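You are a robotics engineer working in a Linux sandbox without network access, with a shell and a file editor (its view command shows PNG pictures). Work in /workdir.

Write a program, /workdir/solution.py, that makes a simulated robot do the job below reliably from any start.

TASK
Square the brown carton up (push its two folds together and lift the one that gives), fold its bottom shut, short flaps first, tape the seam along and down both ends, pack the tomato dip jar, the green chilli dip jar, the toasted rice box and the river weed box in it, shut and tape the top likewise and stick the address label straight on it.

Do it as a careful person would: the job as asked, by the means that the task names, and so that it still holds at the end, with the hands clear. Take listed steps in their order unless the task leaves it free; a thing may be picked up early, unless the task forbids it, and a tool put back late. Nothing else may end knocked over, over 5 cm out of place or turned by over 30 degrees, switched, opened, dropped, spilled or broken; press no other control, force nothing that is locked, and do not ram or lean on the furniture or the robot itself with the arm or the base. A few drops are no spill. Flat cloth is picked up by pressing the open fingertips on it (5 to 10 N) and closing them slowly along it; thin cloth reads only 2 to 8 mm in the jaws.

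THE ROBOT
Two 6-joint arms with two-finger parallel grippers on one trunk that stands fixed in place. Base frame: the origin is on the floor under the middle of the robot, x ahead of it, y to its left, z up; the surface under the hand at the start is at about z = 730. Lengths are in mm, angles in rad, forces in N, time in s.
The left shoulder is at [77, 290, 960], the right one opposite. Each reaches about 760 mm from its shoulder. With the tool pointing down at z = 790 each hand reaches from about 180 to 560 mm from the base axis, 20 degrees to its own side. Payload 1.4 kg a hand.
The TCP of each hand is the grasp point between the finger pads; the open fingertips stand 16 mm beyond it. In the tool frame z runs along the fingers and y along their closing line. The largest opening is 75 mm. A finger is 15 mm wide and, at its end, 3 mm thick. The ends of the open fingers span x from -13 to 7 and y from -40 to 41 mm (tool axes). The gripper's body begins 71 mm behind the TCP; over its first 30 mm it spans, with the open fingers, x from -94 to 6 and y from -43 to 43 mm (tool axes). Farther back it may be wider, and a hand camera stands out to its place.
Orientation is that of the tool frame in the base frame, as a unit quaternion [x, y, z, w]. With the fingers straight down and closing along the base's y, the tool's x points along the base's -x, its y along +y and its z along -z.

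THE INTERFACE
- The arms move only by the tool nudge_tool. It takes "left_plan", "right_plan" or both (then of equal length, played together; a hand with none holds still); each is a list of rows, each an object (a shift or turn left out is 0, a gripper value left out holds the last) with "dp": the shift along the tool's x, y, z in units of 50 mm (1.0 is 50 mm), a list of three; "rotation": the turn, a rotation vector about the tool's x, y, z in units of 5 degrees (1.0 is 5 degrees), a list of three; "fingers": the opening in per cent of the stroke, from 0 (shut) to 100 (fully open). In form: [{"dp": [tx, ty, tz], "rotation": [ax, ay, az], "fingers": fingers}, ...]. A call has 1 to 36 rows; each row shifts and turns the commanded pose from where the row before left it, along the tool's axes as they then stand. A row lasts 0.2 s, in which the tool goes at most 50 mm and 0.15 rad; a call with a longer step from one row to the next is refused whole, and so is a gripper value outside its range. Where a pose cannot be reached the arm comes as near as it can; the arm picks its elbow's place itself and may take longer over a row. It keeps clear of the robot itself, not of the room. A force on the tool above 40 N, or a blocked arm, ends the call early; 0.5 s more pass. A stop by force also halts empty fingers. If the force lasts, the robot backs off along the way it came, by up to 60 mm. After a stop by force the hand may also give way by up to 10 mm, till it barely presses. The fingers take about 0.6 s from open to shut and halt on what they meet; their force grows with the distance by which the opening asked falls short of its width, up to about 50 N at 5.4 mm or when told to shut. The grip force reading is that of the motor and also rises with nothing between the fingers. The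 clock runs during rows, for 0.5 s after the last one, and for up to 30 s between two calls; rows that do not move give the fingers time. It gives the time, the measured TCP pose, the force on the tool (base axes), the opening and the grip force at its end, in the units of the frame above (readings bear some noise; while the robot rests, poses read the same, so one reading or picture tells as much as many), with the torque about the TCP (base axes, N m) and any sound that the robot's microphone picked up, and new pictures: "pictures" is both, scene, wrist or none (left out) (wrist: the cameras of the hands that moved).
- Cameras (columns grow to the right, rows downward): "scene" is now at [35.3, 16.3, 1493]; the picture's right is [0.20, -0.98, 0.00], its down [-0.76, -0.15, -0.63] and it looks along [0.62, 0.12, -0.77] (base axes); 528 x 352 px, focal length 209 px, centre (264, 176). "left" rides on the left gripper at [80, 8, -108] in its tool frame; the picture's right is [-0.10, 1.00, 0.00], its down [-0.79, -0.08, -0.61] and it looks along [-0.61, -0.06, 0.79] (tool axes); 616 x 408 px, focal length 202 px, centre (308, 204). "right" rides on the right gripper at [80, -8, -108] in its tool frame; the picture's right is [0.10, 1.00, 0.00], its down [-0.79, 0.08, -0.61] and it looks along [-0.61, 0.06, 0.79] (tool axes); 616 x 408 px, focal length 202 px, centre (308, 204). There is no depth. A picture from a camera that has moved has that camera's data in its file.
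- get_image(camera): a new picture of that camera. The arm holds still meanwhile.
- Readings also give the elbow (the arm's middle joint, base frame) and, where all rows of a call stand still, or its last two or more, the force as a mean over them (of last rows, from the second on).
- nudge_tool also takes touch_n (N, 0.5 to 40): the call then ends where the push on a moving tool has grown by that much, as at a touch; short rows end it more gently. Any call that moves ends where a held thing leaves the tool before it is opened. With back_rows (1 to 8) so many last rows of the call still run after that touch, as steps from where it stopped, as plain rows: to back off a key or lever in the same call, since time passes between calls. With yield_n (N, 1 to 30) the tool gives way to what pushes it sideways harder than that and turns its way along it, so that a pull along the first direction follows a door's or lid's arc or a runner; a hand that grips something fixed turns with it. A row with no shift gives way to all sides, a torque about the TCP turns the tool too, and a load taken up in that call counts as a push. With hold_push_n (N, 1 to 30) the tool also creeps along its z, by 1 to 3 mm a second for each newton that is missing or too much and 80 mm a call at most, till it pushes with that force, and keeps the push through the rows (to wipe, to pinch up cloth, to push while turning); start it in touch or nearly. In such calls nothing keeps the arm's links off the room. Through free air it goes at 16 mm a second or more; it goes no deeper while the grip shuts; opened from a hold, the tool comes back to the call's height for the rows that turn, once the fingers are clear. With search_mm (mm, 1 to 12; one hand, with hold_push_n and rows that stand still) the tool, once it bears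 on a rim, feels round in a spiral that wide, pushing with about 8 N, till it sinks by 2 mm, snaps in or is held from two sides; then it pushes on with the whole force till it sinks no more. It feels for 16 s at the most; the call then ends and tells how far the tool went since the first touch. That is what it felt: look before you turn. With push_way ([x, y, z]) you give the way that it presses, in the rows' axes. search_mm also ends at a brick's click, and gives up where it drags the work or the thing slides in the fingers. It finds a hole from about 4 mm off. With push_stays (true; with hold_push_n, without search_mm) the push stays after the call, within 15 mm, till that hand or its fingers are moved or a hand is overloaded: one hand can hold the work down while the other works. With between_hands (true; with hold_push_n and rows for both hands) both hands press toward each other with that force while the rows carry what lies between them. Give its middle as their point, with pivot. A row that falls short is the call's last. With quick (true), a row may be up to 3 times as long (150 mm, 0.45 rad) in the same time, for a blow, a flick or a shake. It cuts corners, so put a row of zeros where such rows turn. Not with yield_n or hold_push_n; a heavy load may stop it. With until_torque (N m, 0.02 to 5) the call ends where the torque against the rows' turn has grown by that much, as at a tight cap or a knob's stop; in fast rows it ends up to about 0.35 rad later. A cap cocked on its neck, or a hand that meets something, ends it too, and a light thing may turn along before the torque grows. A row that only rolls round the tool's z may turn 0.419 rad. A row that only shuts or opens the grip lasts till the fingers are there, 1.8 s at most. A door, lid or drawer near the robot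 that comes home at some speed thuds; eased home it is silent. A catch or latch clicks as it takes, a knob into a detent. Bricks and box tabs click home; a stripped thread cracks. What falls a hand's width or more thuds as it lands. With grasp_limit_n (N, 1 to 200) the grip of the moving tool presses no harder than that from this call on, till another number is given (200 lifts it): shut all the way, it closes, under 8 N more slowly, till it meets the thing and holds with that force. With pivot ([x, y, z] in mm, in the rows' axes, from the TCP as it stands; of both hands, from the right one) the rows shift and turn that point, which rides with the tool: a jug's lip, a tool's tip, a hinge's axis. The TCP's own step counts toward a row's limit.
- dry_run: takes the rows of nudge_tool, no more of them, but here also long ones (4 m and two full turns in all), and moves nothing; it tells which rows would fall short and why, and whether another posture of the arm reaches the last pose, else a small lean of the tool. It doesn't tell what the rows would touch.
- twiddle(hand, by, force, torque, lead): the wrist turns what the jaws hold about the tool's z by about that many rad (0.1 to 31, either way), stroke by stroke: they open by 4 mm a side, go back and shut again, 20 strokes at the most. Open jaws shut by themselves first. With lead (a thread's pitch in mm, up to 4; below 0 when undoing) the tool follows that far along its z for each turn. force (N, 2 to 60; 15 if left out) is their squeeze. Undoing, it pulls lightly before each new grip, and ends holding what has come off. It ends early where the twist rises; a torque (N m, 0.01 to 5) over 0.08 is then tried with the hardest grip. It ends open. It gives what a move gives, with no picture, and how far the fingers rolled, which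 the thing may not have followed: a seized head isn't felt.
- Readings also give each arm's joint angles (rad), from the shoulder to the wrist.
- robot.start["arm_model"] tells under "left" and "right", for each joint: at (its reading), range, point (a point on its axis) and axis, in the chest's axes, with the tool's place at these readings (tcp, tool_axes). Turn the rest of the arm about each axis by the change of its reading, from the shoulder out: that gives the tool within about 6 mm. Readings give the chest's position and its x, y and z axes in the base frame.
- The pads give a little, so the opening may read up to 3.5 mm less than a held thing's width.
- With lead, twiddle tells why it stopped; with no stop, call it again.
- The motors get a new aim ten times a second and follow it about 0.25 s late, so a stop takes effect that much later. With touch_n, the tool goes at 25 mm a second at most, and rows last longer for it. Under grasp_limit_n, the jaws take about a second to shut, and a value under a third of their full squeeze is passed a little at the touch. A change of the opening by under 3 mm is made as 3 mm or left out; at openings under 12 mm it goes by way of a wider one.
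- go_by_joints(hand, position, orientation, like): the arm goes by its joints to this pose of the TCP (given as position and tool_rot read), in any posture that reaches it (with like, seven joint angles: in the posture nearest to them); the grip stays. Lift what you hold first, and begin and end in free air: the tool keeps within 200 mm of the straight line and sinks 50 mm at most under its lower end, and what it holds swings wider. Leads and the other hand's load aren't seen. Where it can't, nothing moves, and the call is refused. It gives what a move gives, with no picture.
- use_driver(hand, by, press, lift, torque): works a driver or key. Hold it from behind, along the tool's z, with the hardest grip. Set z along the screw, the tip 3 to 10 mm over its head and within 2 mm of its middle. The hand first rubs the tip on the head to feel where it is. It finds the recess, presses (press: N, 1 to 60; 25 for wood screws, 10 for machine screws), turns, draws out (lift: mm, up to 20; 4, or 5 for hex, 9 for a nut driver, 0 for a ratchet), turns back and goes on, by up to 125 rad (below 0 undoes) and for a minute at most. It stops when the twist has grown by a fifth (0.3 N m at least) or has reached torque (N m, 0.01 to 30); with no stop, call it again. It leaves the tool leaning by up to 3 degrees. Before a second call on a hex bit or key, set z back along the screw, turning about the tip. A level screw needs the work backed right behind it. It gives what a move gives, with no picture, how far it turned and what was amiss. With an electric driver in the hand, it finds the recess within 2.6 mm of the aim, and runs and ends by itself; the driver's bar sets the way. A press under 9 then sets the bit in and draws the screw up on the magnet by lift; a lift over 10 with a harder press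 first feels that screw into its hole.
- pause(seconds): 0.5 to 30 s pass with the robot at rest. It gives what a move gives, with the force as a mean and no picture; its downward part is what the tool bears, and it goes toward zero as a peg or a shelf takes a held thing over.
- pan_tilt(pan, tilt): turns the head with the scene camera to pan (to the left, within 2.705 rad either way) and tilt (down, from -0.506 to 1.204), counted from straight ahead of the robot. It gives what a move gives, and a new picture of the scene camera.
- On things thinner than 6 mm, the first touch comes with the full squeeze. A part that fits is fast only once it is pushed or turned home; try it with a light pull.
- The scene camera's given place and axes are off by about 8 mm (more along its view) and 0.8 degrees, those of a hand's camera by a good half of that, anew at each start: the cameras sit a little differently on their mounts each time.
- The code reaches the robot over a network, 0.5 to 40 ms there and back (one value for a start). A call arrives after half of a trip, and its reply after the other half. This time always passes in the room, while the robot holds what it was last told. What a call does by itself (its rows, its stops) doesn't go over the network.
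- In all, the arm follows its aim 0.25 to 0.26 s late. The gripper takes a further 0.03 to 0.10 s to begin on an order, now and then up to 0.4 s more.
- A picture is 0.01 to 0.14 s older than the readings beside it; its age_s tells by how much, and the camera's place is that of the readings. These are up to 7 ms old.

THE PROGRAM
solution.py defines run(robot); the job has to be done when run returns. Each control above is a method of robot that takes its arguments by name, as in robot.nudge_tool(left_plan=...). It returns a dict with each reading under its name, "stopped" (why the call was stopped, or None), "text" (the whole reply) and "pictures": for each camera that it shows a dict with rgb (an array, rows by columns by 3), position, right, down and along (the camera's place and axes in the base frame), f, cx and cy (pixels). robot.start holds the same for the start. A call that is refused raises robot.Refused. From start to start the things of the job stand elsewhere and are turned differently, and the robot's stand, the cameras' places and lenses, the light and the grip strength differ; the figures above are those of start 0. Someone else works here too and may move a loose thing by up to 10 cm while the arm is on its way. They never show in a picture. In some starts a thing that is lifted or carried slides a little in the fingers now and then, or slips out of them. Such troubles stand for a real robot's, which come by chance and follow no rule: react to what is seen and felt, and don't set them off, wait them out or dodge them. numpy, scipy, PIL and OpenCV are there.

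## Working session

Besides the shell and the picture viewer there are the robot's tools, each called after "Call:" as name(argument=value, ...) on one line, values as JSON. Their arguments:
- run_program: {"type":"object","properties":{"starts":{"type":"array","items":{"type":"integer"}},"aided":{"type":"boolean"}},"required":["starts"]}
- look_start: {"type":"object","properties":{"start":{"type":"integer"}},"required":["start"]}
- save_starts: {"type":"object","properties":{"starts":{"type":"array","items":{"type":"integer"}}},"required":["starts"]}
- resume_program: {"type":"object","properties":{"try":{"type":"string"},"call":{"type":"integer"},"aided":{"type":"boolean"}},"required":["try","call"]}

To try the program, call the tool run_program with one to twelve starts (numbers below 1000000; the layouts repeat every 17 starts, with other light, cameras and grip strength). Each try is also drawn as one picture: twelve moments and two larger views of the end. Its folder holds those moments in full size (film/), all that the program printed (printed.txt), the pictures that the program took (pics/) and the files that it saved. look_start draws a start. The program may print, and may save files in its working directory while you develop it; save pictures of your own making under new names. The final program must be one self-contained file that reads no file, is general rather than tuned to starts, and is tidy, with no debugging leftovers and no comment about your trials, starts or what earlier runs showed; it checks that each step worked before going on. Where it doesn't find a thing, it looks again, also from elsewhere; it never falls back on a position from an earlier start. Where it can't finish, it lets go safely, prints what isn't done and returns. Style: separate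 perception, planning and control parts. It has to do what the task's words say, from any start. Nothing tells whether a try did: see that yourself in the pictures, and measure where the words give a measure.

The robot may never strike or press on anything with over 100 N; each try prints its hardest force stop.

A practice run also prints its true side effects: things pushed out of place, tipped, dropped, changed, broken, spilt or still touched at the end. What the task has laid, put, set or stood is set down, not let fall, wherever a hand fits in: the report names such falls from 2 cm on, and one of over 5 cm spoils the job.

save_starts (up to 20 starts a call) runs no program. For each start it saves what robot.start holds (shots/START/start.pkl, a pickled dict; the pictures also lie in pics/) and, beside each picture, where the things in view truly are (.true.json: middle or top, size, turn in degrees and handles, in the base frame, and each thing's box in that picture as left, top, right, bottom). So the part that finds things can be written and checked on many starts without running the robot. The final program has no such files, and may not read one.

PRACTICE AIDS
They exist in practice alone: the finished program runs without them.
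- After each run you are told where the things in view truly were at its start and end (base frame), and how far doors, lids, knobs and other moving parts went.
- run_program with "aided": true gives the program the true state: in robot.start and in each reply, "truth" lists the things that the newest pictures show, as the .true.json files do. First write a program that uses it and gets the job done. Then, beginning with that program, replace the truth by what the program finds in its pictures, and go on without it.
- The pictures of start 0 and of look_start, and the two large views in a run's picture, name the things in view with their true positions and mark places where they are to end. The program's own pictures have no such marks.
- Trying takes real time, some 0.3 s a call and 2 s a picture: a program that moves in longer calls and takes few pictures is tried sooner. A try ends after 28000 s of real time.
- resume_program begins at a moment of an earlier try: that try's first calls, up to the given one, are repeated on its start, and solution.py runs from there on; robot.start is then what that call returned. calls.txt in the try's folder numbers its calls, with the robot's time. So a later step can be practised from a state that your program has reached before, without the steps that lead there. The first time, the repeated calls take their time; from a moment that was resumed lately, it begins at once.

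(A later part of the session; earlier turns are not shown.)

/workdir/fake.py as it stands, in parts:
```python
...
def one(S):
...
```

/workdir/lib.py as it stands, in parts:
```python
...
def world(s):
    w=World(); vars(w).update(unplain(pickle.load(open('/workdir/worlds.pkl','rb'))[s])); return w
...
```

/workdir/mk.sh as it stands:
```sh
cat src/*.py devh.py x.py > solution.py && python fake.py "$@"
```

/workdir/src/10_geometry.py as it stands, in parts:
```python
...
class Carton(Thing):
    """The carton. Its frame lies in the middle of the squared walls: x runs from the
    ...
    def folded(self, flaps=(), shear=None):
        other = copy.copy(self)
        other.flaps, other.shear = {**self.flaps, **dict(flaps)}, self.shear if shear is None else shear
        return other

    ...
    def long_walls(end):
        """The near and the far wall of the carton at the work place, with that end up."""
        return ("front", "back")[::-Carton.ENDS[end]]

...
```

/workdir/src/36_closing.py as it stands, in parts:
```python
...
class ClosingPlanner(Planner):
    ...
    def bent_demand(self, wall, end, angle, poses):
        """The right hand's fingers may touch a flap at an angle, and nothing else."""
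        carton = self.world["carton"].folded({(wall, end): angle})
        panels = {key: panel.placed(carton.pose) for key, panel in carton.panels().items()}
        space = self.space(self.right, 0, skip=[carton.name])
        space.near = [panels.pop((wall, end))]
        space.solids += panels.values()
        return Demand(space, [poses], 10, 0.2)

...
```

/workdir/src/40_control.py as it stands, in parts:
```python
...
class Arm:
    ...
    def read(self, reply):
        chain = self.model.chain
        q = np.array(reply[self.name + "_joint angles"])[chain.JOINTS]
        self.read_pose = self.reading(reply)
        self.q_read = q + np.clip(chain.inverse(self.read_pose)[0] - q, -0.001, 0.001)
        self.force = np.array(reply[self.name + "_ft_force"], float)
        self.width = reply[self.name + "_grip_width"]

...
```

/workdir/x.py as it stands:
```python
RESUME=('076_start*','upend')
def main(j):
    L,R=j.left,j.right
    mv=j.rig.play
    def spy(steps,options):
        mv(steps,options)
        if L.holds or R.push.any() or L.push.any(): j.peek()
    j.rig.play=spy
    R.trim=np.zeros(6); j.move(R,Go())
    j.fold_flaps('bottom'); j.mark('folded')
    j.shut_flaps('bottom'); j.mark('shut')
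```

```bash
cd /workdir && cat src/40_control.py src/50_hands.py
```

```text
# ======================================================================
# Control
# ======================================================================

class Arm:
    """One arm's state: what it was told, and where it truly is."""

    def __init__(self, name, start):
        self.name = name
        chain = Chain(name, start["arm_model"][name])
        reading = self.reading(start)
        self.model = ArmModel(chain, reading.inverse() * View(name, start["pictures"][name]).given)
        self.read(start)
        self.fingers = 100 * min(1, self.width / 75)
        self.load, self.held, self.holds = (0.0, np.zeros(3)), None, None
        self.forget_command()

    def reading(self, reply):
        rotation = Rotation.from_quat(reply[self.name + "_tool_rot"]).as_matrix()
        return Pose(reply[self.name + "_position"], rotation)

    def read(self, reply):
        chain = self.model.chain
        q = np.array(reply[self.name + "_joint angles"])[chain.JOINTS]
        self.read_pose = self.reading(reply)
        self.q_read = q + np.clip(chain.inverse(self.read_pose)[0] - q, -0.001, 0.001)
        self.force = np.array(reply[self.name + "_ft_force"], float)
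        self.width = reply[self.name + "_grip_width"]

    def forget_command(self):
        """Take the arm's present place for its command."""
        self.command, self.q_command = self.read_pose, self.q_read
        self.q_goal = self.model.true_joints(self.q_read)
        self.lead, self.push = np.zeros(6), np.zeros(3)
        self.trim, self.adrift, self.told_fingers = np.zeros(6), True, None

    def carrying(self, q):
        """How far the joints must lead to bear what the hand holds."""
        weight, at = self.load
        return self.model.torques(q, weight * Z, at) * self.model.GIVE if weight else 0

    @property
    def q_flexed(self):
        """The read joints, with the links' flex under the present load."""
        model = self.model
        load = (self.q_command - self.q_read) * model.STIFFNESS
        load -= np.clip(load, -0.04 * model.STIFFNESS ** 0.6, 0.04 * model.STIFFNESS ** 0.6)
        return self.q_read + model.sag(self.q_read) - load * model.FLEX

    @property
    def q(self):
        return self.q_flexed + self.model.calibration[:6]

    @property
    def pose(self):
        return self.model.forward(self.q)

    @property
    def goal(self):
        return self.model.forward(self.q_goal)

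    @property
    def busy(self):
        return self.holds is not None or bool(self.push.any())

    @property
    def opening(self):
        """The opening that the fingers have, or will have."""
        return max(self.width, 0.75 * self.fingers)

    def balls(self, poses=None, opening=None):
        """The balls that fill the arm at its goal, or at each of some poses."""
        q = self.q_goal if poses is None else self.model.inverse(Pose.stack(poses))[0]
        return body_balls(self.model, q, self.opening if opening is None else opening, self.held)

    def error(self, at=FINGERTIP):
        """The force that would bring a point of the tool to its goal."""
        return self.model.stiffness(self.q, at) @ (self.goal(at) - self.pose(at))

    def lead_of(self, push, at):
        """How far the command must lead the tool to exert a force."""
        return norm(np.linalg.solve(self.model.stiffness(self.q, at), push))

    @property
    def lag(self):
        """From where the tool is to where it should be."""
        return self.goal.p - self.pose.p


class Go:
    """A waypoint: a pose or joint angles, the opening in mm, and a force to exert."""

    def __init__(self, to=None, opening=None, push=None, at=FINGERTIP):
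        self.to, self.opening, self.push, self.at = to, opening, push, at


class Rig:
    """Moves the arms in true coordinates and takes calibrated pictures."""

    def __init__(self, robot):
        self.robot = robot
        self.left, self.right = Arm("left", robot.start), Arm("right", robot.start)
        self.arms = {"left": self.left, "right": self.right}
        self.calibration = Calibration({name: arm.model for name, arm in self.arms.items()})
        self.balances = {name: View(name, picture).balance() for name, picture in robot.start["pictures"].items()}
        self.heard = ""

    def call(self, control, **arguments):
        try:
            reply = getattr(self.robot, control)(**arguments)
        except self.robot.Refused as refusal:
            raise Trouble(f"the robot refused a call: {refusal}") from None
        if "left_position" in reply:
            for arm in self.arms.values():
                arm.read(reply)
        self.heard += "".join(line for line in reply["text"].splitlines() if line.startswith("heard"))
        return reply

    def look(self, camera):
        view = View(camera, self.call("get_image", camera=camera)["pictures"][camera])
        if camera in self.arms:
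            view.q, view.opening = self.arms[camera].q_flexed, self.arms[camera].width
        view.pose = self.calibration.camera(view)
        view.cast, view.table_level = self.balances[camera]
        view.blockers = np.vstack([np.column_stack(body_balls(arm.model, arm.q, arm.width, arm.held))
                                   for arm in self.arms.values()])
        return view

    def move(self, left=None, right=None, speed=150, spin=0.6, rest=0, **options):
        """Lead one or both arms through waypoints together."""
        ways = {arm: way if isinstance(way, list) else [way]
                for arm, way in ((self.left, left), (self.right, right)) if way is not None}
        steps = {arm: [(arm.q_goal, arm.lead, arm.fingers)] for arm in ways}
        for i in range(max(map(len, ways.values()))):
            legs = {arm: way[i] if i < len(way) else Go() for arm, way in ways.items()}
            legs = {arm: leg if isinstance(leg, Go) else Go(leg) for arm, leg in legs.items()}
            count = max(self.rows_needed(arm, steps[arm][-1], leg, speed / 5, spin / 5)
                        for arm, leg in legs.items())
            for arm, leg in legs.items():
                steps[arm] += self.interpolate(arm, steps[arm][-1], leg, count)
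                arm.push = arm.push if leg.push is None else leg.push
        steps = {arm: rows[1:] + rows[-1:] * rest for arm, rows in steps.items()}
        for first in range(0, len(next(iter(steps.values()))), 36):
            self.play({arm: rows[first:first + 36] for arm, rows in steps.items()}, options)

    @staticmethod
    def lead_for(arm, q, leg, lead):
        if leg.push is None:
            return lead
        return arm.model.torques(q, leg.push, leg.at) * arm.model.GIVE

    @staticmethod
    def joints_along(arm, q, leg, parts):
        if leg.to is None:
            return np.tile(q, (len(parts), 1))
        if isinstance(leg.to, np.ndarray):
            return q + (leg.to - q) * parts[:, None]
        joints, margin = arm.model.inverse(arm.model.forward(q).towards(leg.to, parts))
        if margin[parts > 0].min() < -0.08:
            raise Trouble(f"the {arm.name} hand cannot reach a place")
        return joints

    def rows_needed(self, arm, before, leg, shift, angle):
        q, lead, _ = before
        parts = np.linspace(0, 1, 9)
        joints = self.joints_along(arm, q, leg, parts)
        joints = joints + lead + (self.lead_for(arm, joints, leg, lead) - lead) * parts[:, None]
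        poses = arm.model.forward(joints)
        length, turned = 8 * np.max(poses[:-1].gap(poses[1:]), 1)
        swing = 8 * np.abs(np.diff(joints, axis=0)).max()
        return max(1, int(np.ceil(max(length / shift, turned / angle, swing / 0.25) - 1e-6)))

    def interpolate(self, arm, before, leg, count):
        q, lead, fingers = before
        if leg.opening is not None:
            fingers = float(np.clip(leg.opening / 0.75, 0, 100))
        parts = np.arange(1, count + 1) / count
        joints = self.joints_along(arm, q, leg, parts)
        leads = lead + (self.lead_for(arm, joints, leg, lead) - lead) * parts[:, None]
        return [(q, lead, fingers) for q, lead in zip(joints, leads)]

    def play(self, steps, options):
        plans, ends = {}, {}
        for arm, rows in steps.items():
            plan, command, fingers, chain = [], arm.command, arm.told_fingers, arm.model.chain
            for q, lead, opening in rows:
                q_command = np.clip(arm.model.read_joints(q) + lead + arm.carrying(q) + arm.trim,
                                    chain.low + 0.003, chain.high - 0.003)
                pose = chain.forward(q_command)
                length, angle = command.gap(pose)
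                pose = command.towards(pose, min(1, 49 / (length + 1e-6), 0.148 / (angle + 1e-6)))
                step = command.inverse() * pose
                plan.append({"dp": (step.p / 50).tolist(),
                             "rotation": (np.degrees(log_rot(step.R)) / 5).tolist()})
                if opening != fingers:
                    plan[-1]["fingers"] = fingers = opening
                command = pose
            plans[arm.name + "_plan"], ends[arm] = plan, (command, q_command, *rows[-1])
        reply = self.call("nudge_tool", **plans, **options)
        stopped = reply["stopped"] or ("out of reach" if "out of reach" in reply["text"] else None)
        for arm, end in ends.items():
            arm.command, arm.q_command, arm.q_goal, arm.lead, arm.fingers = end
            arm.told_fingers = arm.fingers
            if stopped:
                arm.forget_command()
        if stopped:
            raise Trouble(f"a move ended early: {stopped}")

    def anchor(self, arm):
        """In free air, give the command as an absolute pose: stops and limits make it drift."""
        arm.trim, arm.adrift = np.zeros(6), False
        arm.q_command = arm.model.read_joints(arm.q_goal) + arm.carrying(arm.q_goal)
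        arm.command = arm.model.chain.forward(arm.q_command)
        self.call("go_by_joints", hand=arm.name, position=arm.command.p.tolist(),
                  orientation=Rotation.from_matrix(arm.command.R).as_quat().tolist(),
                  like=np.insert(arm.q_command, 2, 0).tolist())

    def settle(self, *arms, within=1.0, tries=3):
        """In free air, make up for friction and load till the tools are at their goals."""
        for _ in range(tries):
            late = [arm for arm in arms if np.linalg.norm(arm.lag) > within]
            if not late:
                return
            for arm in late:
                arm.trim = np.clip(arm.trim + 0.9 * (arm.q_goal - arm.q), -0.2, 0.2)
            self.move(**{arm.name: Go() for arm in late})

    def bear(self, speed=120, **legs):
        """Move tools that rest on something and change their forces, in steps that the robot allows."""
        arms = {self.arms[name]: leg for name, leg in legs.items()}
        before = {arm: (arm.goal, arm.push) for arm in arms}
        steps = max(arm.lead_of(leg.push - arm.push, leg.at) / (26 if arm.lead_of(leg.push, leg.at) < 70 else 13)
                    for arm, leg in arms.items())
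        for part in np.linspace(0, 1, 2 + int(steps))[1:]:
            self.move(speed=speed, **{arm.name: Go(arms[arm].to and pose.towards(arms[arm].to, part), arms[arm].opening,
                                                   push + (arms[arm].push - push) * part, arms[arm].at)
                                      for arm, (pose, push) in before.items()})

    def grip(self, arm, opening, **options):
        self.move(**{arm.name: Go(opening=opening)}, rest=1, **options)


class Hands:
    """The moves that all steps are made of."""

    def __init__(self, rig):
        self.rig, self.left, self.right = rig, rig.left, rig.right
        self.world = World()
        self.eyes, self.plan = Eyes(rig, self.world), ClosingPlanner(self.world, rig.left, rig.right)

    def move(self, arm, way, **options):
        self.rig.move(**{arm.name: way}, **options)

    def move_all(self, ways, **options):
        self.rig.move(**{arm.name: way for arm, way in ways.items()}, **options)

    def bear(self, legs, **options):
        self.rig.bear(**{arm.name: leg for arm, leg in legs.items()}, **options)

    def go(self, arm, to, opening=None, **room):
        """Take a hand through free air to a pose or a posture."""
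        q = to if isinstance(to, np.ndarray) else arm.model.inverse(to)[0]
        widest = arm.opening if opening is None else max(opening, arm.opening)
        if np.abs(q - arm.q_goal).max() < 0.01 and opening is None:
            return
        space = self.plan.space(arm, widest, **room)
        if arm.held is None:
            space.held = np.vstack([hand_balls(part * widest)[:FINGER_BALLS] for part in (0, 0.5)])
        way = space.route(arm.q_goal, q)
        self.move(arm, [Go(posture, opening) for posture in way], speed=230, spin=0.7)
        if arm.adrift or np.abs(arm.q_goal - arm.q + arm.trim).max() > 0.02 or arm.trim.any():
            self.rig.anchor(arm)

    def park(self, *arms):
        for arm in arms:
            self.go(arm, Planner.PARKS[arm.name])

    def locate(self, thing, *arms, **options):
        """A thing as it is now. If it is not seen, the hands make way and then look for it themselves."""
        seen = self.eyes.find(thing, *arms, **options)
        idle = [arm for arm in (self.right, self.left) if not arm.busy]
        if not seen and idle:
            self.park(*idle)
            seen = self.eyes.find(thing, **options)
        for arm in idle * (not seen):
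            for q in self.plan.lookouts(arm, thing.pose.p, 2, (220, 380), 30):
                self.go(arm, q)
                seen = seen or self.eyes.find(thing, arm, **options)
            self.park(arm)
            if seen:
                break
        if not seen:
            raise Trouble(f"the {thing.name} was not found")
        return seen

    def approach(self, name, plan, **options):
        """Bring hands to their places before a thing, anew if it is then seen elsewhere.

        The plan takes the thing and gives what was chosen, and a function that gives for
        the thing a waypoint for each hand. Returns the thing and what was chosen."""
        for _ in range(4):
            thing = self.world[name]
            chosen, hover = plan(thing)
            legs = hover(thing)
            self.park(*[arm for arm in (self.left, self.right) if arm not in legs and not arm.busy])
            for arm, leg in legs.items():
                self.go(arm, leg.to, leg.opening)
            goals = [arm.q_goal for arm in legs]
            seen = self.locate(thing, *legs, **options)
            length, angle = thing.pose.gap(seen.pose)
            if length < 14 and angle < 0.14 and all(arm.q_goal is q for arm, q in zip(legs, goals)):
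                self.move_all(hover(seen), speed=80)
                self.rig.settle(*legs)
                return seen, chosen
        raise Trouble(f"the {name} does not stay in its place")

    def drag(self, start, goal, touches, force):
        """Press fingertips on a thing that they hover over, and lead its frame from a start to a goal."""
        def legs(frame, height, pushes):
            return {arm.name: Go(touch.pose(frame, height * Z), push=pushes[arm], at=touch.tip) for arm, touch in touches.items()}
        weight = {arm: -force * Z for arm in touches}
        self.rig.move(**legs(start, 0, {arm: 0 * Z for arm in touches}), speed=50)
        self.rig.bear(**legs(start, 0, weight))
        count = 1 + int(max(norm(goal(touch.point) - start(touch.point)) for touch in touches.values()) / 30)
        frames = [slide(start, goal, part) for part in np.linspace(0, 1, count + 1)]
        friction = dict.fromkeys(touches, 0.4 * force)
        for before, after in zip(frames, frames[1:]):
            ways = {arm: unit(after(touch.point) - before(touch.point) + 1e-6 * X) for arm, touch in touches.items()}
            self.rig.move(**legs(after, 0, {arm: weight[arm] + friction[arm] * ways[arm] for arm in touches}), speed=80)
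            for arm, touch in touches.items():
                friction[arm] = np.clip(friction[arm] + 0.7 * arm.error(touch.tip) @ ways[arm], 0, force)
        self.rig.bear(**{arm.name: Go(arm.pose, push=0 * Z, at=touch.tip) for arm, touch in touches.items()})
        self.move_all({arm: arm.goal.moved(30 * Z) for arm in touches})

    def grasp(self, thing, hold):
        """Close in on a thing that the hand hovers before, and grip it."""
        arm, pose = hold.arm, thing.pose * hold.pose
        self.move(arm, pose.backed(20), speed=110)
        self.rig.settle(arm, within=1.5, tries=1)
        self.move(arm, pose, speed=60)
        self.rig.grip(arm, 0, grasp_limit_n=thing.SQUEEZE)

    def pick(self, good, hold):
        arm = hold.arm
        self.grasp(good, hold)
        if abs(arm.width - 2 * good.shape[0].half[0] + 4) > 9:
            self.release(hold)
            raise Trouble(f"the grip missed the {good.name}")
        hold = Hold(arm, good.pose.inverse() * arm.pose, min(hold.opening, 64), hold.way_in)
        arm.holds, arm.held = (good, hold), good.balls(arm.pose)
        del self.world.things[good.name]
        self.move(arm, arm.pose.moved(30 * Z), speed=80)
        return hold

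    def set_down(self, good, hold, goal, height=30):
        """Carry a good to a pose and let it go there."""
        arm, pose = hold.arm, goal * hold.settled(0.5)
        self.go(arm, pose.moved(height * Z))
        self.rig.settle(arm, within=1.5)
        self.move(arm, pose.moved(-3 * Z), speed=50)
        self.release(hold)
        return self.world.put(good.at(goal))

    def release(self, hold):
        arm = hold.arm
        self.rig.grip(arm, hold.opening)
        arm.holds, arm.held, arm.load, arm.trim = None, None, (0.0, np.zeros(3)), np.zeros(6)
        self.move(arm, arm.goal.backed(hold.way_in), speed=110)

    def grip_card(self, hold):
        self.rig.grip(hold.arm, 0, grasp_limit_n=Carton.SQUEEZE)
        if not 1.0 < hold.arm.width < 6:
            self.release(hold)
            raise Trouble("the grip missed the flap")
        hold.arm.holds = (self.world["carton"], hold)
```

```bash
cd /workdir && cat src/60_job.py && sed -n 1,140p src/35_plans.py
```

```text
# ======================================================================
# The job
# ======================================================================

class Job(Hands):
    """The steps of the job. Each can be begun anew after trouble."""

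    def __init__(self, rig):
        super().__init__(rig)
        self.place = self.gun_home = None

    @property
    def carton(self):
        return self.world["carton"]

    def survey(self):
        """Find everything, and calibrate the arms and the cameras on it."""
        self.world.put(Thing("surroundings", [block((100, 900), (-900, 900), (0, 90)),
                                              block((690, 900), (-900, 900), (0, 400))]))
        self.park(self.left, self.right)
        first, views = self.eyes.find_table(), []
        if "carton" not in self.world.things:
            self.seek(Carton())
        for arm in (self.right, self.left):
            postures = self.plan.lookouts(arm, Planner.flat_frame(self.carton.pose).p, 11, (250, 400), 50)
            while postures:
                q = postures.pop(int(np.argmin([np.abs(q - arm.q_goal).max() for q in postures])))
                try:
                    self.go(arm, q, 0)
                except Trouble:
                    continue
                views.append(self.rig.look(arm.name))
            self.park(arm)
        if not self.eyes.calibrate(first, views):
            raise Trouble("the cameras could not be calibrated")
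        view = self.rig.look("scene")
        for kind in (Gun(), Label(), *GOODS):
            if kind.name not in self.world.things:
                self.seek(kind)
            elif not self.eyes.fit([view], self.world[kind.name], leeway(2, 2), 8):
                self.locate(self.world[kind.name])
        self.gun_home, self.place = self.world["tape gun"].pose, self.plan.work_place()

    def seek(self, kind):
        """Look all over the table, with both hands' cameras, for a thing that has not been seen yet."""
        for arm, side in ((self.left, 1), (self.right, -1)):
            for q in self.plan.lookouts(arm, self.world.table.pose((-100, 200 * side, 0)), 3, (280, 420), 50):
                self.go(arm, q)
                if self.eyes.discover(self.rig.look(arm.name), kind):
                    return self.park(arm)
            self.park(arm)
        raise Trouble(f"the {kind.name} was not found")

    # ---------------------------------------------------------------- making room

    def clear(self, rooms, better_not=()):
        """Take the goods out of some rooms, if possible to places that are outside further ones too."""
        for _ in range(10):
            inside = [good for good in self.world.goods() if good.gap(rooms) < 0]
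            if not inside:
                return
            movable = next((good for good in inside if self.plan.move_away(good, rooms, better_not)), None)
            if movable:
                self.move_away(movable.name, rooms, better_not)
            else:
                self.get_at(inside[0], rooms)
        raise Trouble("the table could not be cleared")

    def get_at(self, good, rooms):
        """Make it easier to take a good: take away a neighbour that is in the way, or pull it nearer."""
        around = [*rooms, Solid(good.pose, (190, 190, 400), True)]
        for other in sorted(self.world.goods(), key=lambda other: norm(other.pose.p - good.pose.p))[1:]:
            if other.gap(around[-1:]) < 0 and self.plan.move_away(other, around):
                return self.move_away(other.name, around, ())
        if isinstance(good, Jar):
            raise Trouble(f"no way was found to move the {good.name}")

        def plan(packet):
            arm, touch, _ = chosen = self.plan.pull(packet)
            return chosen, lambda packet: {arm: Go(touch.pose(packet.pose, 30 * Z), 0)}
        packet, (arm, touch, goal) = self.approach(good.name, plan)
        self.drag(packet.pose, goal, {arm: touch}, 3.5)
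        self.locate(packet.at(goal), arm)

    def move_away(self, name, rooms, better_not):
        def plan(good):
            chosen = self.plan.move_away(good, rooms, better_not)
            if not chosen:
                raise Trouble(f"no way was found to move the {name}")
            hold = chosen[0]
            return chosen, lambda good: {hold.arm: Go(hold.hover(good.pose), hold.opening)}
        good, (hold, goal) = self.approach(name, plan)
        hold = self.pick(good, hold)
        self.locate(self.set_down(good, hold, goal), hold.arm)

    def make_room(self):
        """Drag the flat carton to where both hands can square it, with the goods out of their way."""
        def here():
            return Planner.flat_frame(self.carton.pose)

        def squaring_room(frame):
            return [solid.placed(frame) for solid in self.plan.squaring_room()]

        work_room = [*self.plan.work_room(self.place), Planner.FAR_ROOM]
        self.locate(self.carton)
        for _ in range(3):
            if self.plan.fold_pitches(here()):
                far = any(good.gap([Planner.FAR_ROOM]) < 0 for good in self.world.goods())
                return far and self.clear([Planner.FAR_ROOM, *squaring_room(here())], work_room)
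            goal, haste = self.plan.squaring_place()
            self.clear(Planner.swept_room(here(), goal, haste) + squaring_room(goal), work_room)
            for _ in range(6):
                if self.plan.fold_pitches(here()) or np.all(np.less(here().gap(goal), (4, 0.03))):
                    break
                self.drag_carton(goal, haste)
        raise Trouble("the flat carton could not be brought to a place where it can be squared")

    def drag_carton(self, goal, haste):
        def plan(carton):
            start = Planner.flat_frame(carton.pose)
            length, angle = start.gap(goal)
            end = slide(start, goal, np.minimum(1, min(0.65 / (angle + 1e-3), 1 / haste if length > 40 else 1)), haste)
            touches = self.plan.carton_drag(start, end)
            return (touches, end), lambda carton: {
                arm: Go(touch.pose(Planner.flat_frame(carton.pose), 30 * Z), 0) for arm, touch in touches.items()}
        carton, (touches, end) = self.approach("carton", plan)
        self.drag(Planner.flat_frame(carton.pose), end, touches, 4.0)
        self.locate(carton.at(end * Planner.flat_frame(carton.pose).inverse() * carton.pose), self.left, self.right)

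    # ---------------------------------------------------------------- squaring and standing

    def square(self, attempt=0):
        """Push the folds together, lift the right one, and overbend the walls so that they rest square."""
        arms, heights = (self.left, self.right), (None, (9.0, 7.0, 11.0)[attempt % 3])

        def legs(frame, pitches, places, pushes=(None, None)):
            ways = {}
            for arm, side, pitch, place, height, push in zip(arms, (-1, 1), pitches, places, heights, pushes):
                ways[arm] = Planner.fold_tool(frame, side, pitch, *place, height)
                ways[arm].push = None if push is None else frame.R @ push
            return ways

        def plan(carton):
            pitches = self.plan.fold_pitches(Planner.flat_frame(carton.pose))
            if not pitches:
                raise Trouble("the carton lies where it cannot be squared")
            return pitches, lambda carton: legs(Planner.flat_frame(carton.pose), pitches, ((-192, 18), (192, 24)))

        def tips():
            return np.array([frame.local(arm.pose(leg.at))[::2] for arm, leg in legs(frame, pitches, ((0, 0), (0, 0))).items()])

        def push(rise, force):
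            """Have the right fold where it is when its wall has risen by that angle."""
            place = fold + 150 * vec(cos(rise) - 1, sin(rise) - sin(Carton.FLAT))
            way = unit(vec(foot[0] - place[0], 0, (foot[1] - place[1]) * np.interp(rise, (50, 80), (1, 0))))
            self.bear(legs(frame, pitches, (foot, place), (-force * way[0] * X - Z, force * way)), speed=80)

        carton, pitches = self.approach("carton", plan)
        frame = Planner.flat_frame(carton.pose)
        self.move_all(legs(frame, pitches, ((-192, -1), (192, 5)), (-1.5 * Z, -1.5 * Z)), speed=30)
        self.move_all(legs(frame, pitches, zip((-179, 179), tips()[:, 1]), (1.5 * (X - Z), -1.5 * (X + Z))), speed=30)
        foot, fold = tips()
        for rise, force in ((2.1, 3.5), (8, 10), (9, 18 + 3 * min(attempt, 2)), (14, 13), (22, 9), (30, 7), (40, 6)):
            push(rise, force)
        if fold[0] - foot[0] - norm(np.subtract(*tips())) < 8:
            for rise, force in ((30, 4), (15, 3), (3, 1)):
                push(rise, force)
            raise Trouble("the fold did not give")
        for rise, force in ((55, 5), (70, 4), (85, 3), (100, 2.5)):
            push(rise, force)
        for height in (135, 115):
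            self.move_all(legs(frame, pitches, (foot, (fold[0] - 165, height)), (-0.5 * Z, -3 * Z)), speed=40)
        self.move(self.left, [legs(frame, pitches, [place], [0 * Z])[self.left] for place in Planner.FOLD_WAYS[-1][-2:]])
        for height in (80, 55, 40):
            self.move(self.right, Planner.fold_tool(frame, 1, pitches[1], fold[0] - 165, height).to, speed=60)
        self.world.put(carton.folded(shear=135))
        self.park(self.left)
        self.move(self.right, Go(Planner.fold_tool(frame, 1, pitches[1], fold[0] - 150, 195).to, push=0 * Z), speed=45)
        self.world.put(carton.folded(shear=87))
        self.park(self.right)
        if abs(self.locate(self.carton, self.left, spread=Carton.LOOSE).shear - 88) > 12:
            raise Trouble("the carton did not stay square")

    def upend(self, end):
        """Take the lying carton by its upper long flap and stand it with that end up."""
        def entry(carton, wall, hold, bend):
            return Pose((carton.flap(wall, end) * hold.pose).p, (carton.flap(wall, end, bend) * hold.pose).R)

        def plan(carton):
            wall, hold, bend, _ = chosen = self.plan.upend(end, self.place)
            return chosen, lambda carton: {hold.arm: Go(entry(carton, wall, hold, bend).backed(hold.way_in), hold.opening)}

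        carton, (wall, hold, bend, goal) = self.approach("carton", plan, spread=Carton.LOOSE)
        arm = hold.arm
        self.move(arm, entry(carton, wall, hold, bend), speed=80)
        self.move(arm, Go((carton.flap(wall, end, bend) * hold.pose).moved(8 * Z), 30), speed=60)
        self.grip_card(hold)
        self.move(arm, [carton.at(Planner.upending(carton, goal, part)).flap(wall, end, bend * max(0, 1 - 3 * part))
                        * hold.pose for part in np.linspace(0, 1, 7)[1:]])
        self.stand(carton.at(goal).folded({(wall, end): 0}), wall, end, hold)

    def stand(self, carton, wall, end, hold):
        """Lower the carton, held by a flap, to where it is to stand, and let it go."""
        self.world.put(carton)
        self.move(hold.arm, carton.flap(wall, end) * hold.pose, speed=50)
        self.rig.settle(hold.arm, within=2.5, tries=2)
        self.release(Hold(hold.arm, hold.pose, 30, 60))
        self.locate(carton, hold.arm, spread=Carton.LOOSE)

    def bring_to_place(self, end):
        """Carry the standing carton by a flap to the work place, unless it is there."""
        goal = self.carton.standing(self.place, end)

        def plan(carton):
            wall, hold = chosen = self.plan.shift(end, goal)
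            return chosen, lambda carton: {hold.arm: Go(hold.hover(carton.flap(wall, end)), hold.opening)}

        self.clear([*self.plan.work_room(self.place), Planner.FAR_ROOM])
        for _ in range(3):
            length, angle = self.carton.pose.gap(goal)
            if length < 14 and angle < 0.1:
                return
            carton, (wall, hold) = self.approach("carton", plan, spread=Carton.LOOSE)
            self.move(hold.arm, carton.flap(wall, end) * hold.pose, speed=80)
            self.grip_card(hold)
            self.move(hold.arm, [(carton.at(carton.pose.towards(goal, part)).flap(wall, end) * hold.pose).moved(22 * Z)
                                 for part in np.linspace(0, 1, 4)], speed=100)
            self.stand(carton.at(goal), wall, end, hold)
        raise Trouble("the carton could not be brought to the work place")


class Touch:
    """A fingertip on a point of a thing. The point is in the thing's frame, the tool's R in the room's."""

    def __init__(self, point, R, tip):
        self.point, self.R, self.tip = point, R, tip

    def pose(self, frame, shift=0):
        return tip_pose(frame(self.point) + shift, self.R, self.tip)


class Hold:
    """A grip on a thing: the tool's pose in the thing's frame, and the opening and the length of the way in."""

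    def __init__(self, arm, pose, opening, way_in):
        self.arm, self.pose, self.opening, self.way_in = arm, pose, opening, way_in

    def hover(self, frame):
        return (frame * self.pose).backed(self.way_in)

    def settled(self, part):
        """The grip after the thing has turned some part of the way to lie flush between the pads."""
        closing = self.pose.R[:, 1]
        turn = cross(closing, unit(closing * (1, 1, 0)))
        return Pose(self.pose.p, exp_rot(part * turn) @ self.pose.R)


def aims(arm, point, pitches, swings=range(-45, 46, 15), rolls=range(-120, 121, 20)):
    """Orientations of a tool near a point, counted from the plane that the arm works in."""
    pitch, swing, roll = grid(pitches, swings, rolls)
    return down(heading(point - arm.model.chain.base), pitch) @ rx(swing) @ rz(roll)


def slipperiness(R, way):
    """A cost for pushing along a way with the fingers' smooth back edge."""
    return 4 * np.maximum(0, -0.05 - apply(np.swapaxes(R, -1, -2), way)[..., 0])


def slide(start, goal, part, haste=1.0):
    """Poses part of the way along the table from a start to goals. Haste lets the shift outrun the turn."""
    turn = wrap(heading(goal.R[..., 0]) - heading(start.R[:, 0]))
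    return Pose(start.p + (goal.p - start.p) * np.minimum(1, part * haste)[..., None], rz(part * turn) @ start.R)


class Planner:
    """Chooses places for things, and ways for the hands that are within reach and free."""
    FAR_ROOM = block((545, 900), (-700, -10), (TABLE, TABLE + 200))
    PARKS = {"left": Pose((230, 430, 1000), down(20, 20)), "right": Pose((130, -560, 1000), down(-70, 20))}

    def __init__(self, world, left, right):
        self.world, self.left, self.right = world, left, right

    def other(self, arm):
        return self.left if arm is self.right else self.right

    def space(self, arm, opening=None, put=(), touch=(), skip=(), other="as it is", **options):
        """An arm's room, with some things put elsewhere, some to be touched and some left out."""
        things = {**self.world.things, **{thing.name: thing for thing in put}}
        left_out = [*skip, *[thing.name for thing in touch]]
        return Space(arm.model, arm.opening if opening is None else opening,
                     [solid for name, thing in things.items() if name not in left_out for solid in thing.solids()],
                     [solid for thing in touch for solid in thing.solids()],
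                     self.other(arm).balls() if isinstance(other, str) else other, arm.held, **options)

    def lookouts(self, arm, point, count, distances, room):
        """Postures from which a hand's camera sees a point, as unlike each other as can be."""
        random, n = np.random.default_rng(0), 1500 + 400 * count
        eye = point + unit(np.column_stack([random.uniform(-1.3, 0.4, n), random.uniform(-1.3, 1.3, n), np.ones(n)])
                           ) * random.uniform(*distances, (n, 1))
        R = axes(point - eye, vec(1, 0.01, 0.02)) @ rz(random.uniform(0, 360, n)) @ rx(-random.uniform(10, 28, n))
        demand = Demand(self.space(arm), [Pose(eye, R) * arm.model.mount().inverse()], room, 0.15)
        q = demand.q[demand.suppleness >= 1, 0][demand.roominess(demand.suppleness >= 1) >= 1]
        if not len(q):
            raise Trouble("no place to look from was found")
        weights = vec(1.5, 1.5, 1.5, 1, 1, 0.6)
        picks = [np.argmin(norm((q - (arm.q_goal if count == 1 else q.mean(0))) * weights))]
        while len(picks) < count:
            picks.append(np.argmax(norm((q[:, None] - q[picks]) * weights).min(1)))
        return list(q[picks])

    def press(self, arm, point, frames, space):
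        """A shut fingertip that presses down on a point of a thing, in each of the thing's frames."""
        R = aims(arm, frames[0](point), range(0, 81, 10))
        touch = Touch(point, R, foremost(R, -Z))
        poses = [touch.pose(frames[0], 30 * Z)] + [touch.pose(frame) for frame in frames]
        cost = 0.8 * (1 + R[:, 2, 2]) + slipperiness(R, -Z)
        return [(Touch(point, R[row], touch.tip[row]), score) for row, score in ranked([Demand(space, poses, 10)], cost)]

    # ---------------------------------------------------------------- places for the carton

    def work_place(self):
        """Where the carton stands for the work: x runs along it to the right, y away from the robot."""
        x, y, yaw = grid(range(400, 580, 10), range(-260, -80, 10), (-46, -52, -58))
        places = on_table(x, y, yaw)[:, None]
        foot = places(np.column_stack(grid((-108, 0, 108), (-78, 78), (20,))))
        sweep = places(np.column_stack(grid((-128, 0, 128), (-90, 40, 160), (20,))))
        fixed = self.world.solids("table", "carton", *[good.name for good in GOODS])
        cost = np.hypot(x - 480, y + 160) + np.abs(yaw + 52) * 2
        cost += 4 * np.maximum(0, 15 - self.world.table.inset(foot).min(1))
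        cost += 2 * np.maximum(0, 25 - distance(fixed, sweep).min(1))
        return places[np.argmin(cost), 0]

    def work_room(self, place):
        """The room that goods have to leave free for the standing carton, and for taking up the gun."""
        return [block((-128, 128), (-100, 170), (0, 200)).placed(place),
                block((-230, 130), (-150, 130), (0, 200)).placed(self.world["tape gun"].pose)]

    @staticmethod
    def flat_frame(carton_pose):
        """The frame on the table under the flat carton's middle."""
        return carton_pose.moved(75 * carton_pose.R[..., 0] + (TABLE - carton_pose.p[..., 2:]) * Z)

    FOLD_HEIGHTS = {-1: 3.0, 1: 9.0}
    FOLD_WAYS = {-1: ((-192, 30), (-192, 3), (-180, 3), (-205, 25), (-280, 100)),
                 1: ((192, 30), (192, 9), (135, 110), (10, 150), (10, 60))}

    @staticmethod
    def fold_tool(frame, side, pitch, x, z, height=None):
        """A waypoint with a fingertip's corner before the left (-1) or the right (1) fold.

        The hand leans, and is so far open that the corner is at that height while the other finger is on the table."""
        R = rx(pitch) @ rz(-6 * side) @ axes(vec(-side * sin(24), 0, -cos(24)), -Y)
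        opening = np.max((height or Planner.FOLD_HEIGHTS[side]) / np.abs(R[..., 2, 1])) - 6
        opening *= opening > 3
        corner = vec(6.5, side * (opening / 2 + 3), 16)
        return Go(frame * tip_pose(vec(x, -10, z), R, corner), opening, at=corner)

    def squaring_room(self):
        """The room that the carton and the hands need while it is squared, in the flat frame."""
        legs = [self.fold_tool(Pose(), side, pitch, *place)
                for side, way in self.FOLD_WAYS.items() for place in way for pitch in (0, 8)]
        balls = np.vstack([Cloud(hand_balls(leg.opening) + (0, 0, 0, 10)).placed(leg.to).balls for leg in legs])
        return [block((-188, 188), (-131, 131), (0, 200)), block((-250, 0), (-131, 131), (60, 200)),
                Cloud(balls[balls[:, 2] - balls[:, 3] < 80])]

    @staticmethod
    def swept_room(start, goal, haste):
        """The room that the flat carton sweeps on its way."""
        return [block((-188, 188), (-131, 131), (0, 200)).placed(slide(start, goal, np.array(part), haste))
```

```bash
cd /workdir && cat devh.py | head -150; cat lib.py | head -80
```

```text
# ---------------------------------------------------------------- dev only
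import pickle, os, sys, time, traceback
np.set_printoptions(precision=1, suppress=True, linewidth=200)
KEEP = ("command", "q_command", "q_goal", "lead", "push", "trim", "fingers", "load", "held", "holds", "adrift", "told_fingers", "read_pose", "q_read", "force", "width")
LOG, ARMS = [], {}


def plain(o):
    if isinstance(o, Arm): return ("Arm", o.name)
    if isinstance(o, Pose): return ("Pose", o.p.copy(), o.R.copy())
    if isinstance(o, dict): return {k: plain(v) for k, v in o.items()}
    if isinstance(o, (list, tuple)): return type(o)(plain(v) for v in o)
    if hasattr(o, "__dict__") and type(o).__name__ in globals(): return ("Obj", type(o).__name__, plain(vars(o)))
    return copy.deepcopy(o)


def unplain(o):
    if isinstance(o, tuple) and o and isinstance(o[0], str):
        if o[0] == "Arm": return ARMS[o[1]]
        if o[0] == "Pose": return Pose(o[1], o[2])
        if o[0] == "Obj":
            x = object.__new__(globals()[o[1]]); vars(x).update(unplain(o[2])); return x
    if isinstance(o, dict): return {k: unplain(v) for k, v in o.items()}
    if isinstance(o, (list, tuple)): return type(o)(unplain(v) for v in o)
    return o


def log(*a): LOG.append(f"[{DevRig.n}] " + " ".join(map(str, a)))
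def say(*a): log(*a); print(LOG[-1])


def describe(t):
    if t is None: return "None"
    o = f"{t.name[:6]} {t.pose.p.round(0)} yaw {heading(t.pose.R[:, 0]):.0f}"
    if isinstance(t, Carton):
        o += f" Y{(100 * t.pose.R[:, 1]).round(0)} sh {t.shear:.0f} " + " ".join(f"{w[0].upper()}{e[0]}={a:.0f}" for (w, e), a in t.flaps.items() if abs(a) > 2.5)
    return o


def true_carton(seen):
    T = {tuple(k.split()[2:4]): t for k, t in seen.items() if k.startswith("brown carton") and "inside" not in k}
    if len(T) < 3: return None
    c = Carton(Pose(), 90)
    for k, t in T.items():
        if k in c.flaps: c.flaps[k] = t["now"]
        if k[1:] == ("wall",): c.shear = 180 - t["now"] if k[0] == "back" else t["now"]
    P = c.panels(); A = [P[k or ("front", "wall")].pose.p for k in T]; B = [t["centre"] for t in T.values()]
    for k, t in T.items():
        if k in c.flaps: A.append(c.flap(*k).p); B.append(t["pivot"])
    A, B = np.array(A), np.array(B, float)
    R = Rotation.align_vectors(B - B.mean(0), A - A.mean(0))[0].as_matrix()
    return c.at(Pose(B.mean(0) - R @ A.mean(0), R))


class DevRig(Rig):
    n = 0

    def __init__(self, robot):
        super().__init__(robot); ARMS.update(self.arms); self.views, self.seen = [], {}

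    def call(self, control, **k):
        r = super().call(control, **k); DevRig.n += 1; self.last = r
        if r.get("truth"): self.seen = {t["name"]: t for t in r["truth"]}
        for l in r["text"].split("\n"):
            if l and not l.startswith(("stopped", "taken", "time", "left_", "right_", "chest", "head", "pictures", "left joints", "right joints", "truth")) and "so far" not in l: log("   >>", l[:200])
        if r.get("stopped"): log("   STOP", r["stopped"][:200])
        return r

    def play(self, steps, options):
        try: super().play(steps, options)
        finally: log("    ", *[f"{a.name[0].upper()} {a.pose(FINGERTIP).round(0)} lag{(a.goal(FINGERTIP) - a.pose(FINGERTIP)).round(0)}" + f" p{a.push.round(0)} F{a.force.round(0)}" * bool(a.push.any()) + f" w{a.width:.1f}" for a in steps])

    def look(self, camera):
        v = super().look(camera)
        self.views.append(plain(dict({k: x for k, x in vars(v).items() if k != "cache"}, n=self.n, truth=self.last.get("truth"))))
        return v


class DevJob(Job):
    def __init__(self, robot):
        real, self.snaps = robot.start, {}
        self.S = int(os.getcwd().split("start")[-1].split("/")[0]) if "start" in os.getcwd() else START
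        if RESUME:
            self.snaps = pickle.load(open(f"/workdir/runs/{RESUME[0].replace('*', str(self.S))}/snaps.pkl", "rb"))
            robot.start = self.snaps["start"]
        self.snaps["start"] = robot.start
        super().__init__(DevRig(robot)); robot.start = real
        if RESUME:
            s = unplain(self.snaps[RESUME[1]]); DevRig.n = s["n"]
            self.snaps = {k: v for k, v in self.snaps.items() if k == "start" or v["n"] <= s["n"]}
            for h, a in self.rig.arms.items(): vars(a).update(s[h]); a.model.calibration = s["cal"][h]
            self.rig.calibration.scene = s["cal"]["scene"]; vars(self.world).update(s["world"]); vars(self).update(s["job"])
        find = self.eyes.find

        def logged(thing, *arms, **k):
            seen = find(thing, *arms, **k); t = ""
            if isinstance(thing, Carton): t = describe(true_carton(self.rig.seen))
            else: t = [(v["centre"], v["yaw"], v["tilt"]) for n, v in self.rig.seen.items() if n.endswith(thing.name)]
            log("find", [a.name for a in arms], describe(seen), "| moved", seen and (seen.pose.p - thing.pose.p).round(0), "| TRUE", t)
            return seen
        self.eyes.find = logged

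    def mark(self, name):
        s = {h: {k: getattr(a, k) for k in KEEP} for h, a in self.rig.arms.items()}
        s.update(n=DevRig.n, cal={"scene": self.rig.calibration.scene, **{h: a.model.calibration for h, a in self.rig.arms.items()}}, world=vars(self.world),
                 job={k: v for k, v in vars(self).items() if k not in ("rig", "left", "right", "world", "eyes", "plan", "snaps", "S")})
        self.snaps[name] = plain(s); say("==", name)

    def peek(self, tag="", cam="scene"):
        self.rig.look(cam); log(tag, "TRUE", describe(true_carton(self.rig.seen)))

    def save(self):
        pickle.dump(self.snaps, open("snaps.pkl", "wb")); pickle.dump(self.rig.views, open("views.pkl", "wb"))
        open("log.txt", "w").write("\n".join(LOG) + "\n"); print("calls", DevRig.n)


def _trace(cls, *names):
    for name in names:
        def wrapped(self, *a, _f=getattr(cls, name), _n=name, **k):
            t = time.process_time(); r = _f(self, *a, **k)
            log("plan", _n, f"{time.process_time() - t:.1f}s", brief(r)); return r
        setattr(cls, name, wrapped)


def brief(r):
    if isinstance(r, Pose): return f"<{r.p.round(0)} x{(100 * r.R[:, 0]).round(0)} z{(100 * r.R[:, 2]).round(0)}>"
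    if isinstance(r, Hold): return f"Hold({r.arm.name} {brief(r.pose)} {r.opening})"
    if isinstance(r, Touch): return f"Touch({r.point} z{(100 * r.R[:, 2]).round(0)} x{(100 * r.R[:, 0]).round(0)})"
    if isinstance(r, Fold): return f"Fold({r.wall} {r.along} z{(100 * r.R[:, 2]).round(0)} x{(100 * r.R[:, 0]).round(0)})"
    if isinstance(r, dict): return " ".join(brief(v) for v in r.values())
    if isinstance(r, (list, tuple)): return " ".join(brief(v) for v in r)
    return str(r)


_trace(ClosingPlanner, "crease", "fold", "flap_turn", "shutting")
_trace(Planner, *[n for n, f in vars(Planner).items() if callable(f) and not isinstance(f, staticmethod) and n not in
                  ("__init__", "other", "space", "lookouts", "press", "picks", "free_spots", "fold_demands", "squaring_room", "work_room")])


def run(robot):
    j = DevJob(robot)
    try: main(j)
    except Exception as e:
        log(traceback.format_exc()); say("!!", repr(e), *[f"{f.name}:{f.lineno}" for f in traceback.extract_tb(e.__traceback__)[2:]])
        j.snaps["fail"] = dict(n=DevRig.n, world=plain(vars(j.world)))
    finally: j.save()


import glob,pickle,sys,time,json,warnings
warnings.filterwarnings('ignore')
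exec(''.join(open(f).read() for f in sorted(glob.glob('/workdir/src/*.py')))+open('/workdir/devh.py').read())
def views(run):
    out=[]
    for d in pickle.load(open(glob.glob(f'/workdir/runs/{run}*/views.pkl')[0],'rb')):
        v=object.__new__(View); v.screens=[]; vars(v).update(unplain(d)); v.cache={}; out.append(v)
    return out
def job(run,mark):
    """a Job in the state of a run's mark, without a robot"""
    global RESUME
    RESUME=(glob.glob(f'/workdir/runs/{run}*')[0].split('/')[-1],mark)
    class R: start=None
    return DevJob(R())
def rect(v,F,xr,yr,z=0,sc=3,g=20):
    """picture of view v on plane z of frame F; x right, y up"""
    xs=np.arange(xr[0],xr[1],1/sc); ys=np.arange(yr[1],yr[0],-1/sc)
    P=np.stack([*np.meshgrid(xs,ys),np.full((len(ys),len(xs)),z)],-1)
    uv=(v.project(F(P))[0]-.5).astype(np.float32)
    im=cv2.remap(np.ascontiguousarray(v.rgb[...,::-1]),uv[...,0],uv[...,1],cv2.INTER_CUBIC)
    if not g: return im
    ov=im.copy()
    for x in range(int(np.ceil(xr[0]/g))*g,int(xr[1]),g):
        u=int((x-xr[0])*sc); cv2.line(ov,(u,0),(u,im.shape[0]),(0,255,255),1); cv2.putText(im,str(x),(u+1,10),0,.35,(255,0,0))
    for y in range(int(np.ceil(yr[0]/g))*g,int(yr[1]),g):
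        u=int((yr[1]-y)*sc); cv2.line(ov,(0,u),(im.shape[1],u),(0,255,255),1); cv2.putText(im,str(y),(0,u-1),0,.35,(255,0,0))
    return cv2.addWeighted(ov,.25,im,.75,0)
def draw(f,i=0,sc=2,pad=15):
    s=f.sightings[i]; im=cv2.resize(s.view.rgb[...,::-1],None,fx=sc,fy=sc,interpolation=cv2.INTER_CUBIC)
    for p,g,fo,t in zip(s.pixels,s.good,s.found,s.pixels+s.shifts[:,None]*s.normals):
        cv2.circle(im,tuple(((p*sc-.5)*4).astype(int).tolist()),4,(0,255,255) if g else (0,0,255) if fo else (255,0,0),-1,cv2.LINE_AA,2)
    if not len(s.pixels): return im
    lo=np.maximum(s.pixels.min(0)-pad,0)*sc; hi=(s.pixels.max(0)+pad)*sc
    return im[int(lo[1]):int(hi[1]),int(lo[0]):int(hi[0])]
def sheet(ims,cols,w,h,out='/workdir/pics/a.png'):
    o=[]
    for im in ims:
        k=min(w/im.shape[1],h/im.shape[0]); im=cv2.resize(np.ascontiguousarray(im),None,fx=k,fy=k,interpolation=cv2.INTER_AREA if k<1 else cv2.INTER_CUBIC)[:h,:w]; c=np.zeros((h,w,3),np.uint8); c[:im.shape[0],:im.shape[1]]=im; o.append(c)
    o+=[o[0]*0]*(-len(o)%cols); cv2.imwrite(out,np.vstack([np.hstack(o[i:i+cols]) for i in range(0,len(o),cols)]))
def world(s):
    w=World(); vars(w).update(unplain(pickle.load(open('/workdir/worlds.pkl','rb'))[s])); return w
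def planner(s):
    st=pickle.load(open(f'/workdir/shots/{s}/start.pkl','rb')); L,R=Arm('left',st),Arm('right',st); ARMS.update(left=L,right=R)
    for a in (L,R): a.q_goal=a.model.inverse(Planner.PARKS[a.name])[0]
    return ClosingPlanner(world(s),L,R)
def topmap(w,extra=(),title='',k=.3,pts=()):
    def px(p): return np.stack([(380-p[...,1])*k,(860-p[...,0])*k],-1).astype(np.int32)
    im=np.full((int(760*k),int(1060*k),3),255,np.uint8)
    def poly(P,col,t=1): cv2.polylines(im,[cv2.convexHull(px(P))],True,col,t,cv2.LINE_AA)
    cv2.fillConvexPoly(im,cv2.convexHull(px(w.table.pose(np.c_[Solid.CORNERS[:,:2]*w.table.half,np.zeros(8)]))),(215,240,215))
    f,sp=w.table.leaflet; cv2.line(im,*[tuple(px(f((0,y,0))).tolist()) for y in(-sp/2,sp/2)],(0,0,0),2)
    for so in extra: poly(so.vertices(),(230,170,170))
    for n,t in w.things.items():
        if n in('table','surroundings'): continue
        col=(0,0,255) if 'tomato' in n else (0,160,0) if 'chilli' in n else (0,190,220) if 'rice' in n else (160,160,0) if 'weed' in n else (30,90,160) if n=='carton' else (100,100,100)
        for so in t.solids(): poly(so.vertices(),col,2 if t.name in [g.name for g in GOODS] else 1)
    for p in pts: cv2.circle(im,tuple(px(p).tolist()),1,(255,0,255),-1)
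    for y in(300,-300): cv2.circle(im,tuple(px(vec(110,y)).tolist()),4,(0,0,0),-1)
    cv2.putText(im,str(title),(5,18),0,.6,(0,0,0),2); cv2.rectangle(im,(0,0),(im.shape[1]-1,im.shape[0]-1),(0,0,0)); return im
def fk(s,mark='fail'):
    """planner in the state of a fake run's mark"""
    P=planner(s); vars(P.world).update(unplain(pickle.load(open(f'/tmp/fk/snaps{s}.pkl','rb'))[mark]['world'])); return P
```

```bash
cd /workdir && python - <<'E'
import re
s=open('src/36_closing.py').read()
s=s.replace('''        """The right hand's fingers may touch a flap at an angle, and nothing else."""
        carton = self.world["carton"].folded({(wall, end): angle})
''','''        """The right hand's fingers may touch a flap at an angle, and nothing else. Short flaps give way under a long one."""
        covered = {(short, end): 135 for short in ("left", "right") if wall in Carton.long_walls(end)}
        carton = self.world["carton"].folded({(wall, end): angle, **covered})
''')
open('src/36_closing.py','w').write(s)
E
./mk.sh 5 v | tail -30
```

```text
5 3s [289] == folded [304] == shut calls 304
```

Call:
resume_program(try="076_start5", call=191, aided=true)

```text
start 5: the program ran to its end; ended at 398 s after 173 calls; force stops 0; side effects: carton back bottom is still touched; carton front bottom is still touched; picture: runs/092_start5/film.png
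truly, at the start (base frame, mm): brown carton middle [442.0, -131.0, 732.0], turned -83.0 degrees; tomato dip jar middle [474.0, 133.0, 763.0], turned -75.0 degrees; brown carton inside top [400.0, -136.0, 808.0], turned -83.0 degrees; green chilli dip jar middle [381.0, 132.0, 763.0], turned -157.0 degrees; toasted rice box middle [627.0, 25.0, 750.0], turned 73.0 degrees; river weed box middle [582.0, 121.0, 747.0], turned -123.0 degrees; address label middle [736.0, 132.0, 805.0], turned -97.0 degrees; brown carton left bottom flap middle [356.0, -112.0, 738.0], turned to 0.0 degrees (shut 90.0, open 0.0); brown carton front bottom flap middle [356.0, -142.0, 732.0], turned to 0.0 degrees (shut 90.0, open 0.0); brown carton left wall middle [438.0, -101.0, 738.0], turned to 2.0 degrees (shut 90.0, open 0.0); brown carton back bottom flap middle [376.0, -291.0, 741.0], turned to 0.0 degrees (shut 90.0, open 0.0); black die middle [516.0, 440.0, 742.0], turned -90.0 degrees; brass die middle [516.0, 360.0, 742.0], turned -90.0 degrees; brown carton back wall middle [461.0, -280.0, 741.0], turned to 178.0 degrees (shut 90.0, open 0.0); brown carton left top flap middle [520.0, -91.0, 738.0], turned to 0.0 degrees (shut 90.0, open 0.0); brown carton front top flap middle [528.0, -120.0, 732.0], turned to 0.0 degrees (shut 90.0, open 0.0)
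truly, at the end (base frame, mm): brown carton middle [446.0, -203.0, 854.0], turned -52.0 degrees; tomato dip jar middle [464.0, 170.0, 763.0], turned -75.0 degrees; brown carton inside top [506.0, -156.0, 896.0], turned -52.0 degrees; green chilli dip jar middle [381.0, 132.0, 763.0], turned -157.0 degrees; toasted rice box middle [627.0, 25.0, 750.0], turned 73.0 degrees; river weed box middle [582.0, 121.0, 747.0], turned -123.0 degrees; address label middle [736.0, 132.0, 805.0], turned -97.0 degrees; brown carton left bottom flap middle [464.0, -102.0, 899.0], turned to 88.7 degrees (shut 90.0, open 0.0); brown carton back bottom flap middle [538.0, -131.0, 913.0], turned to 72.7 degrees (shut 90.0, open 0.0); brown carton front bottom flap middle [475.0, -181.0, 913.0], turned to 74.2 degrees (shut 90.0, open 0.0); brown carton left wall middle [441.0, -72.0, 854.0], turned to 90.0 degrees (shut 90.0, open 0.0); brown carton right bottom flap middle [549.0, -210.0, 899.0], turned to 88.7 degrees (shut 90.0, open 0.0); brown carton back wall middle [567.0, -109.0, 854.0], turned to 90.0 degrees (shut 90.0, open 0.0); brown carton right wall middle [572.0, -240.0, 854.0], turned to 90.0 degrees (shut 90.0, open 0.0); brown carton left top flap middle [441.0, -72.0, 772.0], turned to 0.0 degrees (shut 90.0, open 0.0); brown carton front top flap middle [446.0, -203.0, 768.0], turned to 1.0 degrees (shut 90.0, open 0.0)
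truly, parts that move: brown carton left bottom flap turns from 90 (shut) to 0 (open) degrees: 0 at the start, 0 to 105.2 on the way, 88.7 at the end; brown carton front bottom flap turns from 90 (shut) to 0 (open) degrees: 0 at the start, -1.5 to 90.3 on the way, 74.2 at the end; brown carton left wall turns from 90 (shut) to 0 (open) degrees: 2 at the start, 2 to 97.3 on the way, 90 at the end; brown carton back bottom flap turns from 90 (shut) to 0 (open) degrees: 0 at the start, -8 to 90.3 on the way, 72.7 at the end; brown carton back wall turns from 90 (shut) to 0 (open) degrees: 178 at the start, 82.7 to 178 on the way, 90 at the end; brown carton left top flap turns from 90 (shut) to 0 (open) degrees: 0 at the start, 0 to 0 on the way, 0 at the end; brown carton front top flap turns from 90 (shut) to 0 (open) degrees: 0 at the start, -0.2 to 2.7 on the way, 1 at the end; brown carton right bottom flap turns from 90 (shut) to 0 (open) degrees: -0 at the start, -0 to 160.9 on the way, 88.7 at the end
[322] == folded
[364] !! Trouble('a move ended early: stopped in row 1 (left hand): the arm was blocked (hand on something outside); the commanded pose is now the measured one') shut_flaps:2448 move:1979 move:1783 spy:2607 play:2521 play:1846
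calls 364
```

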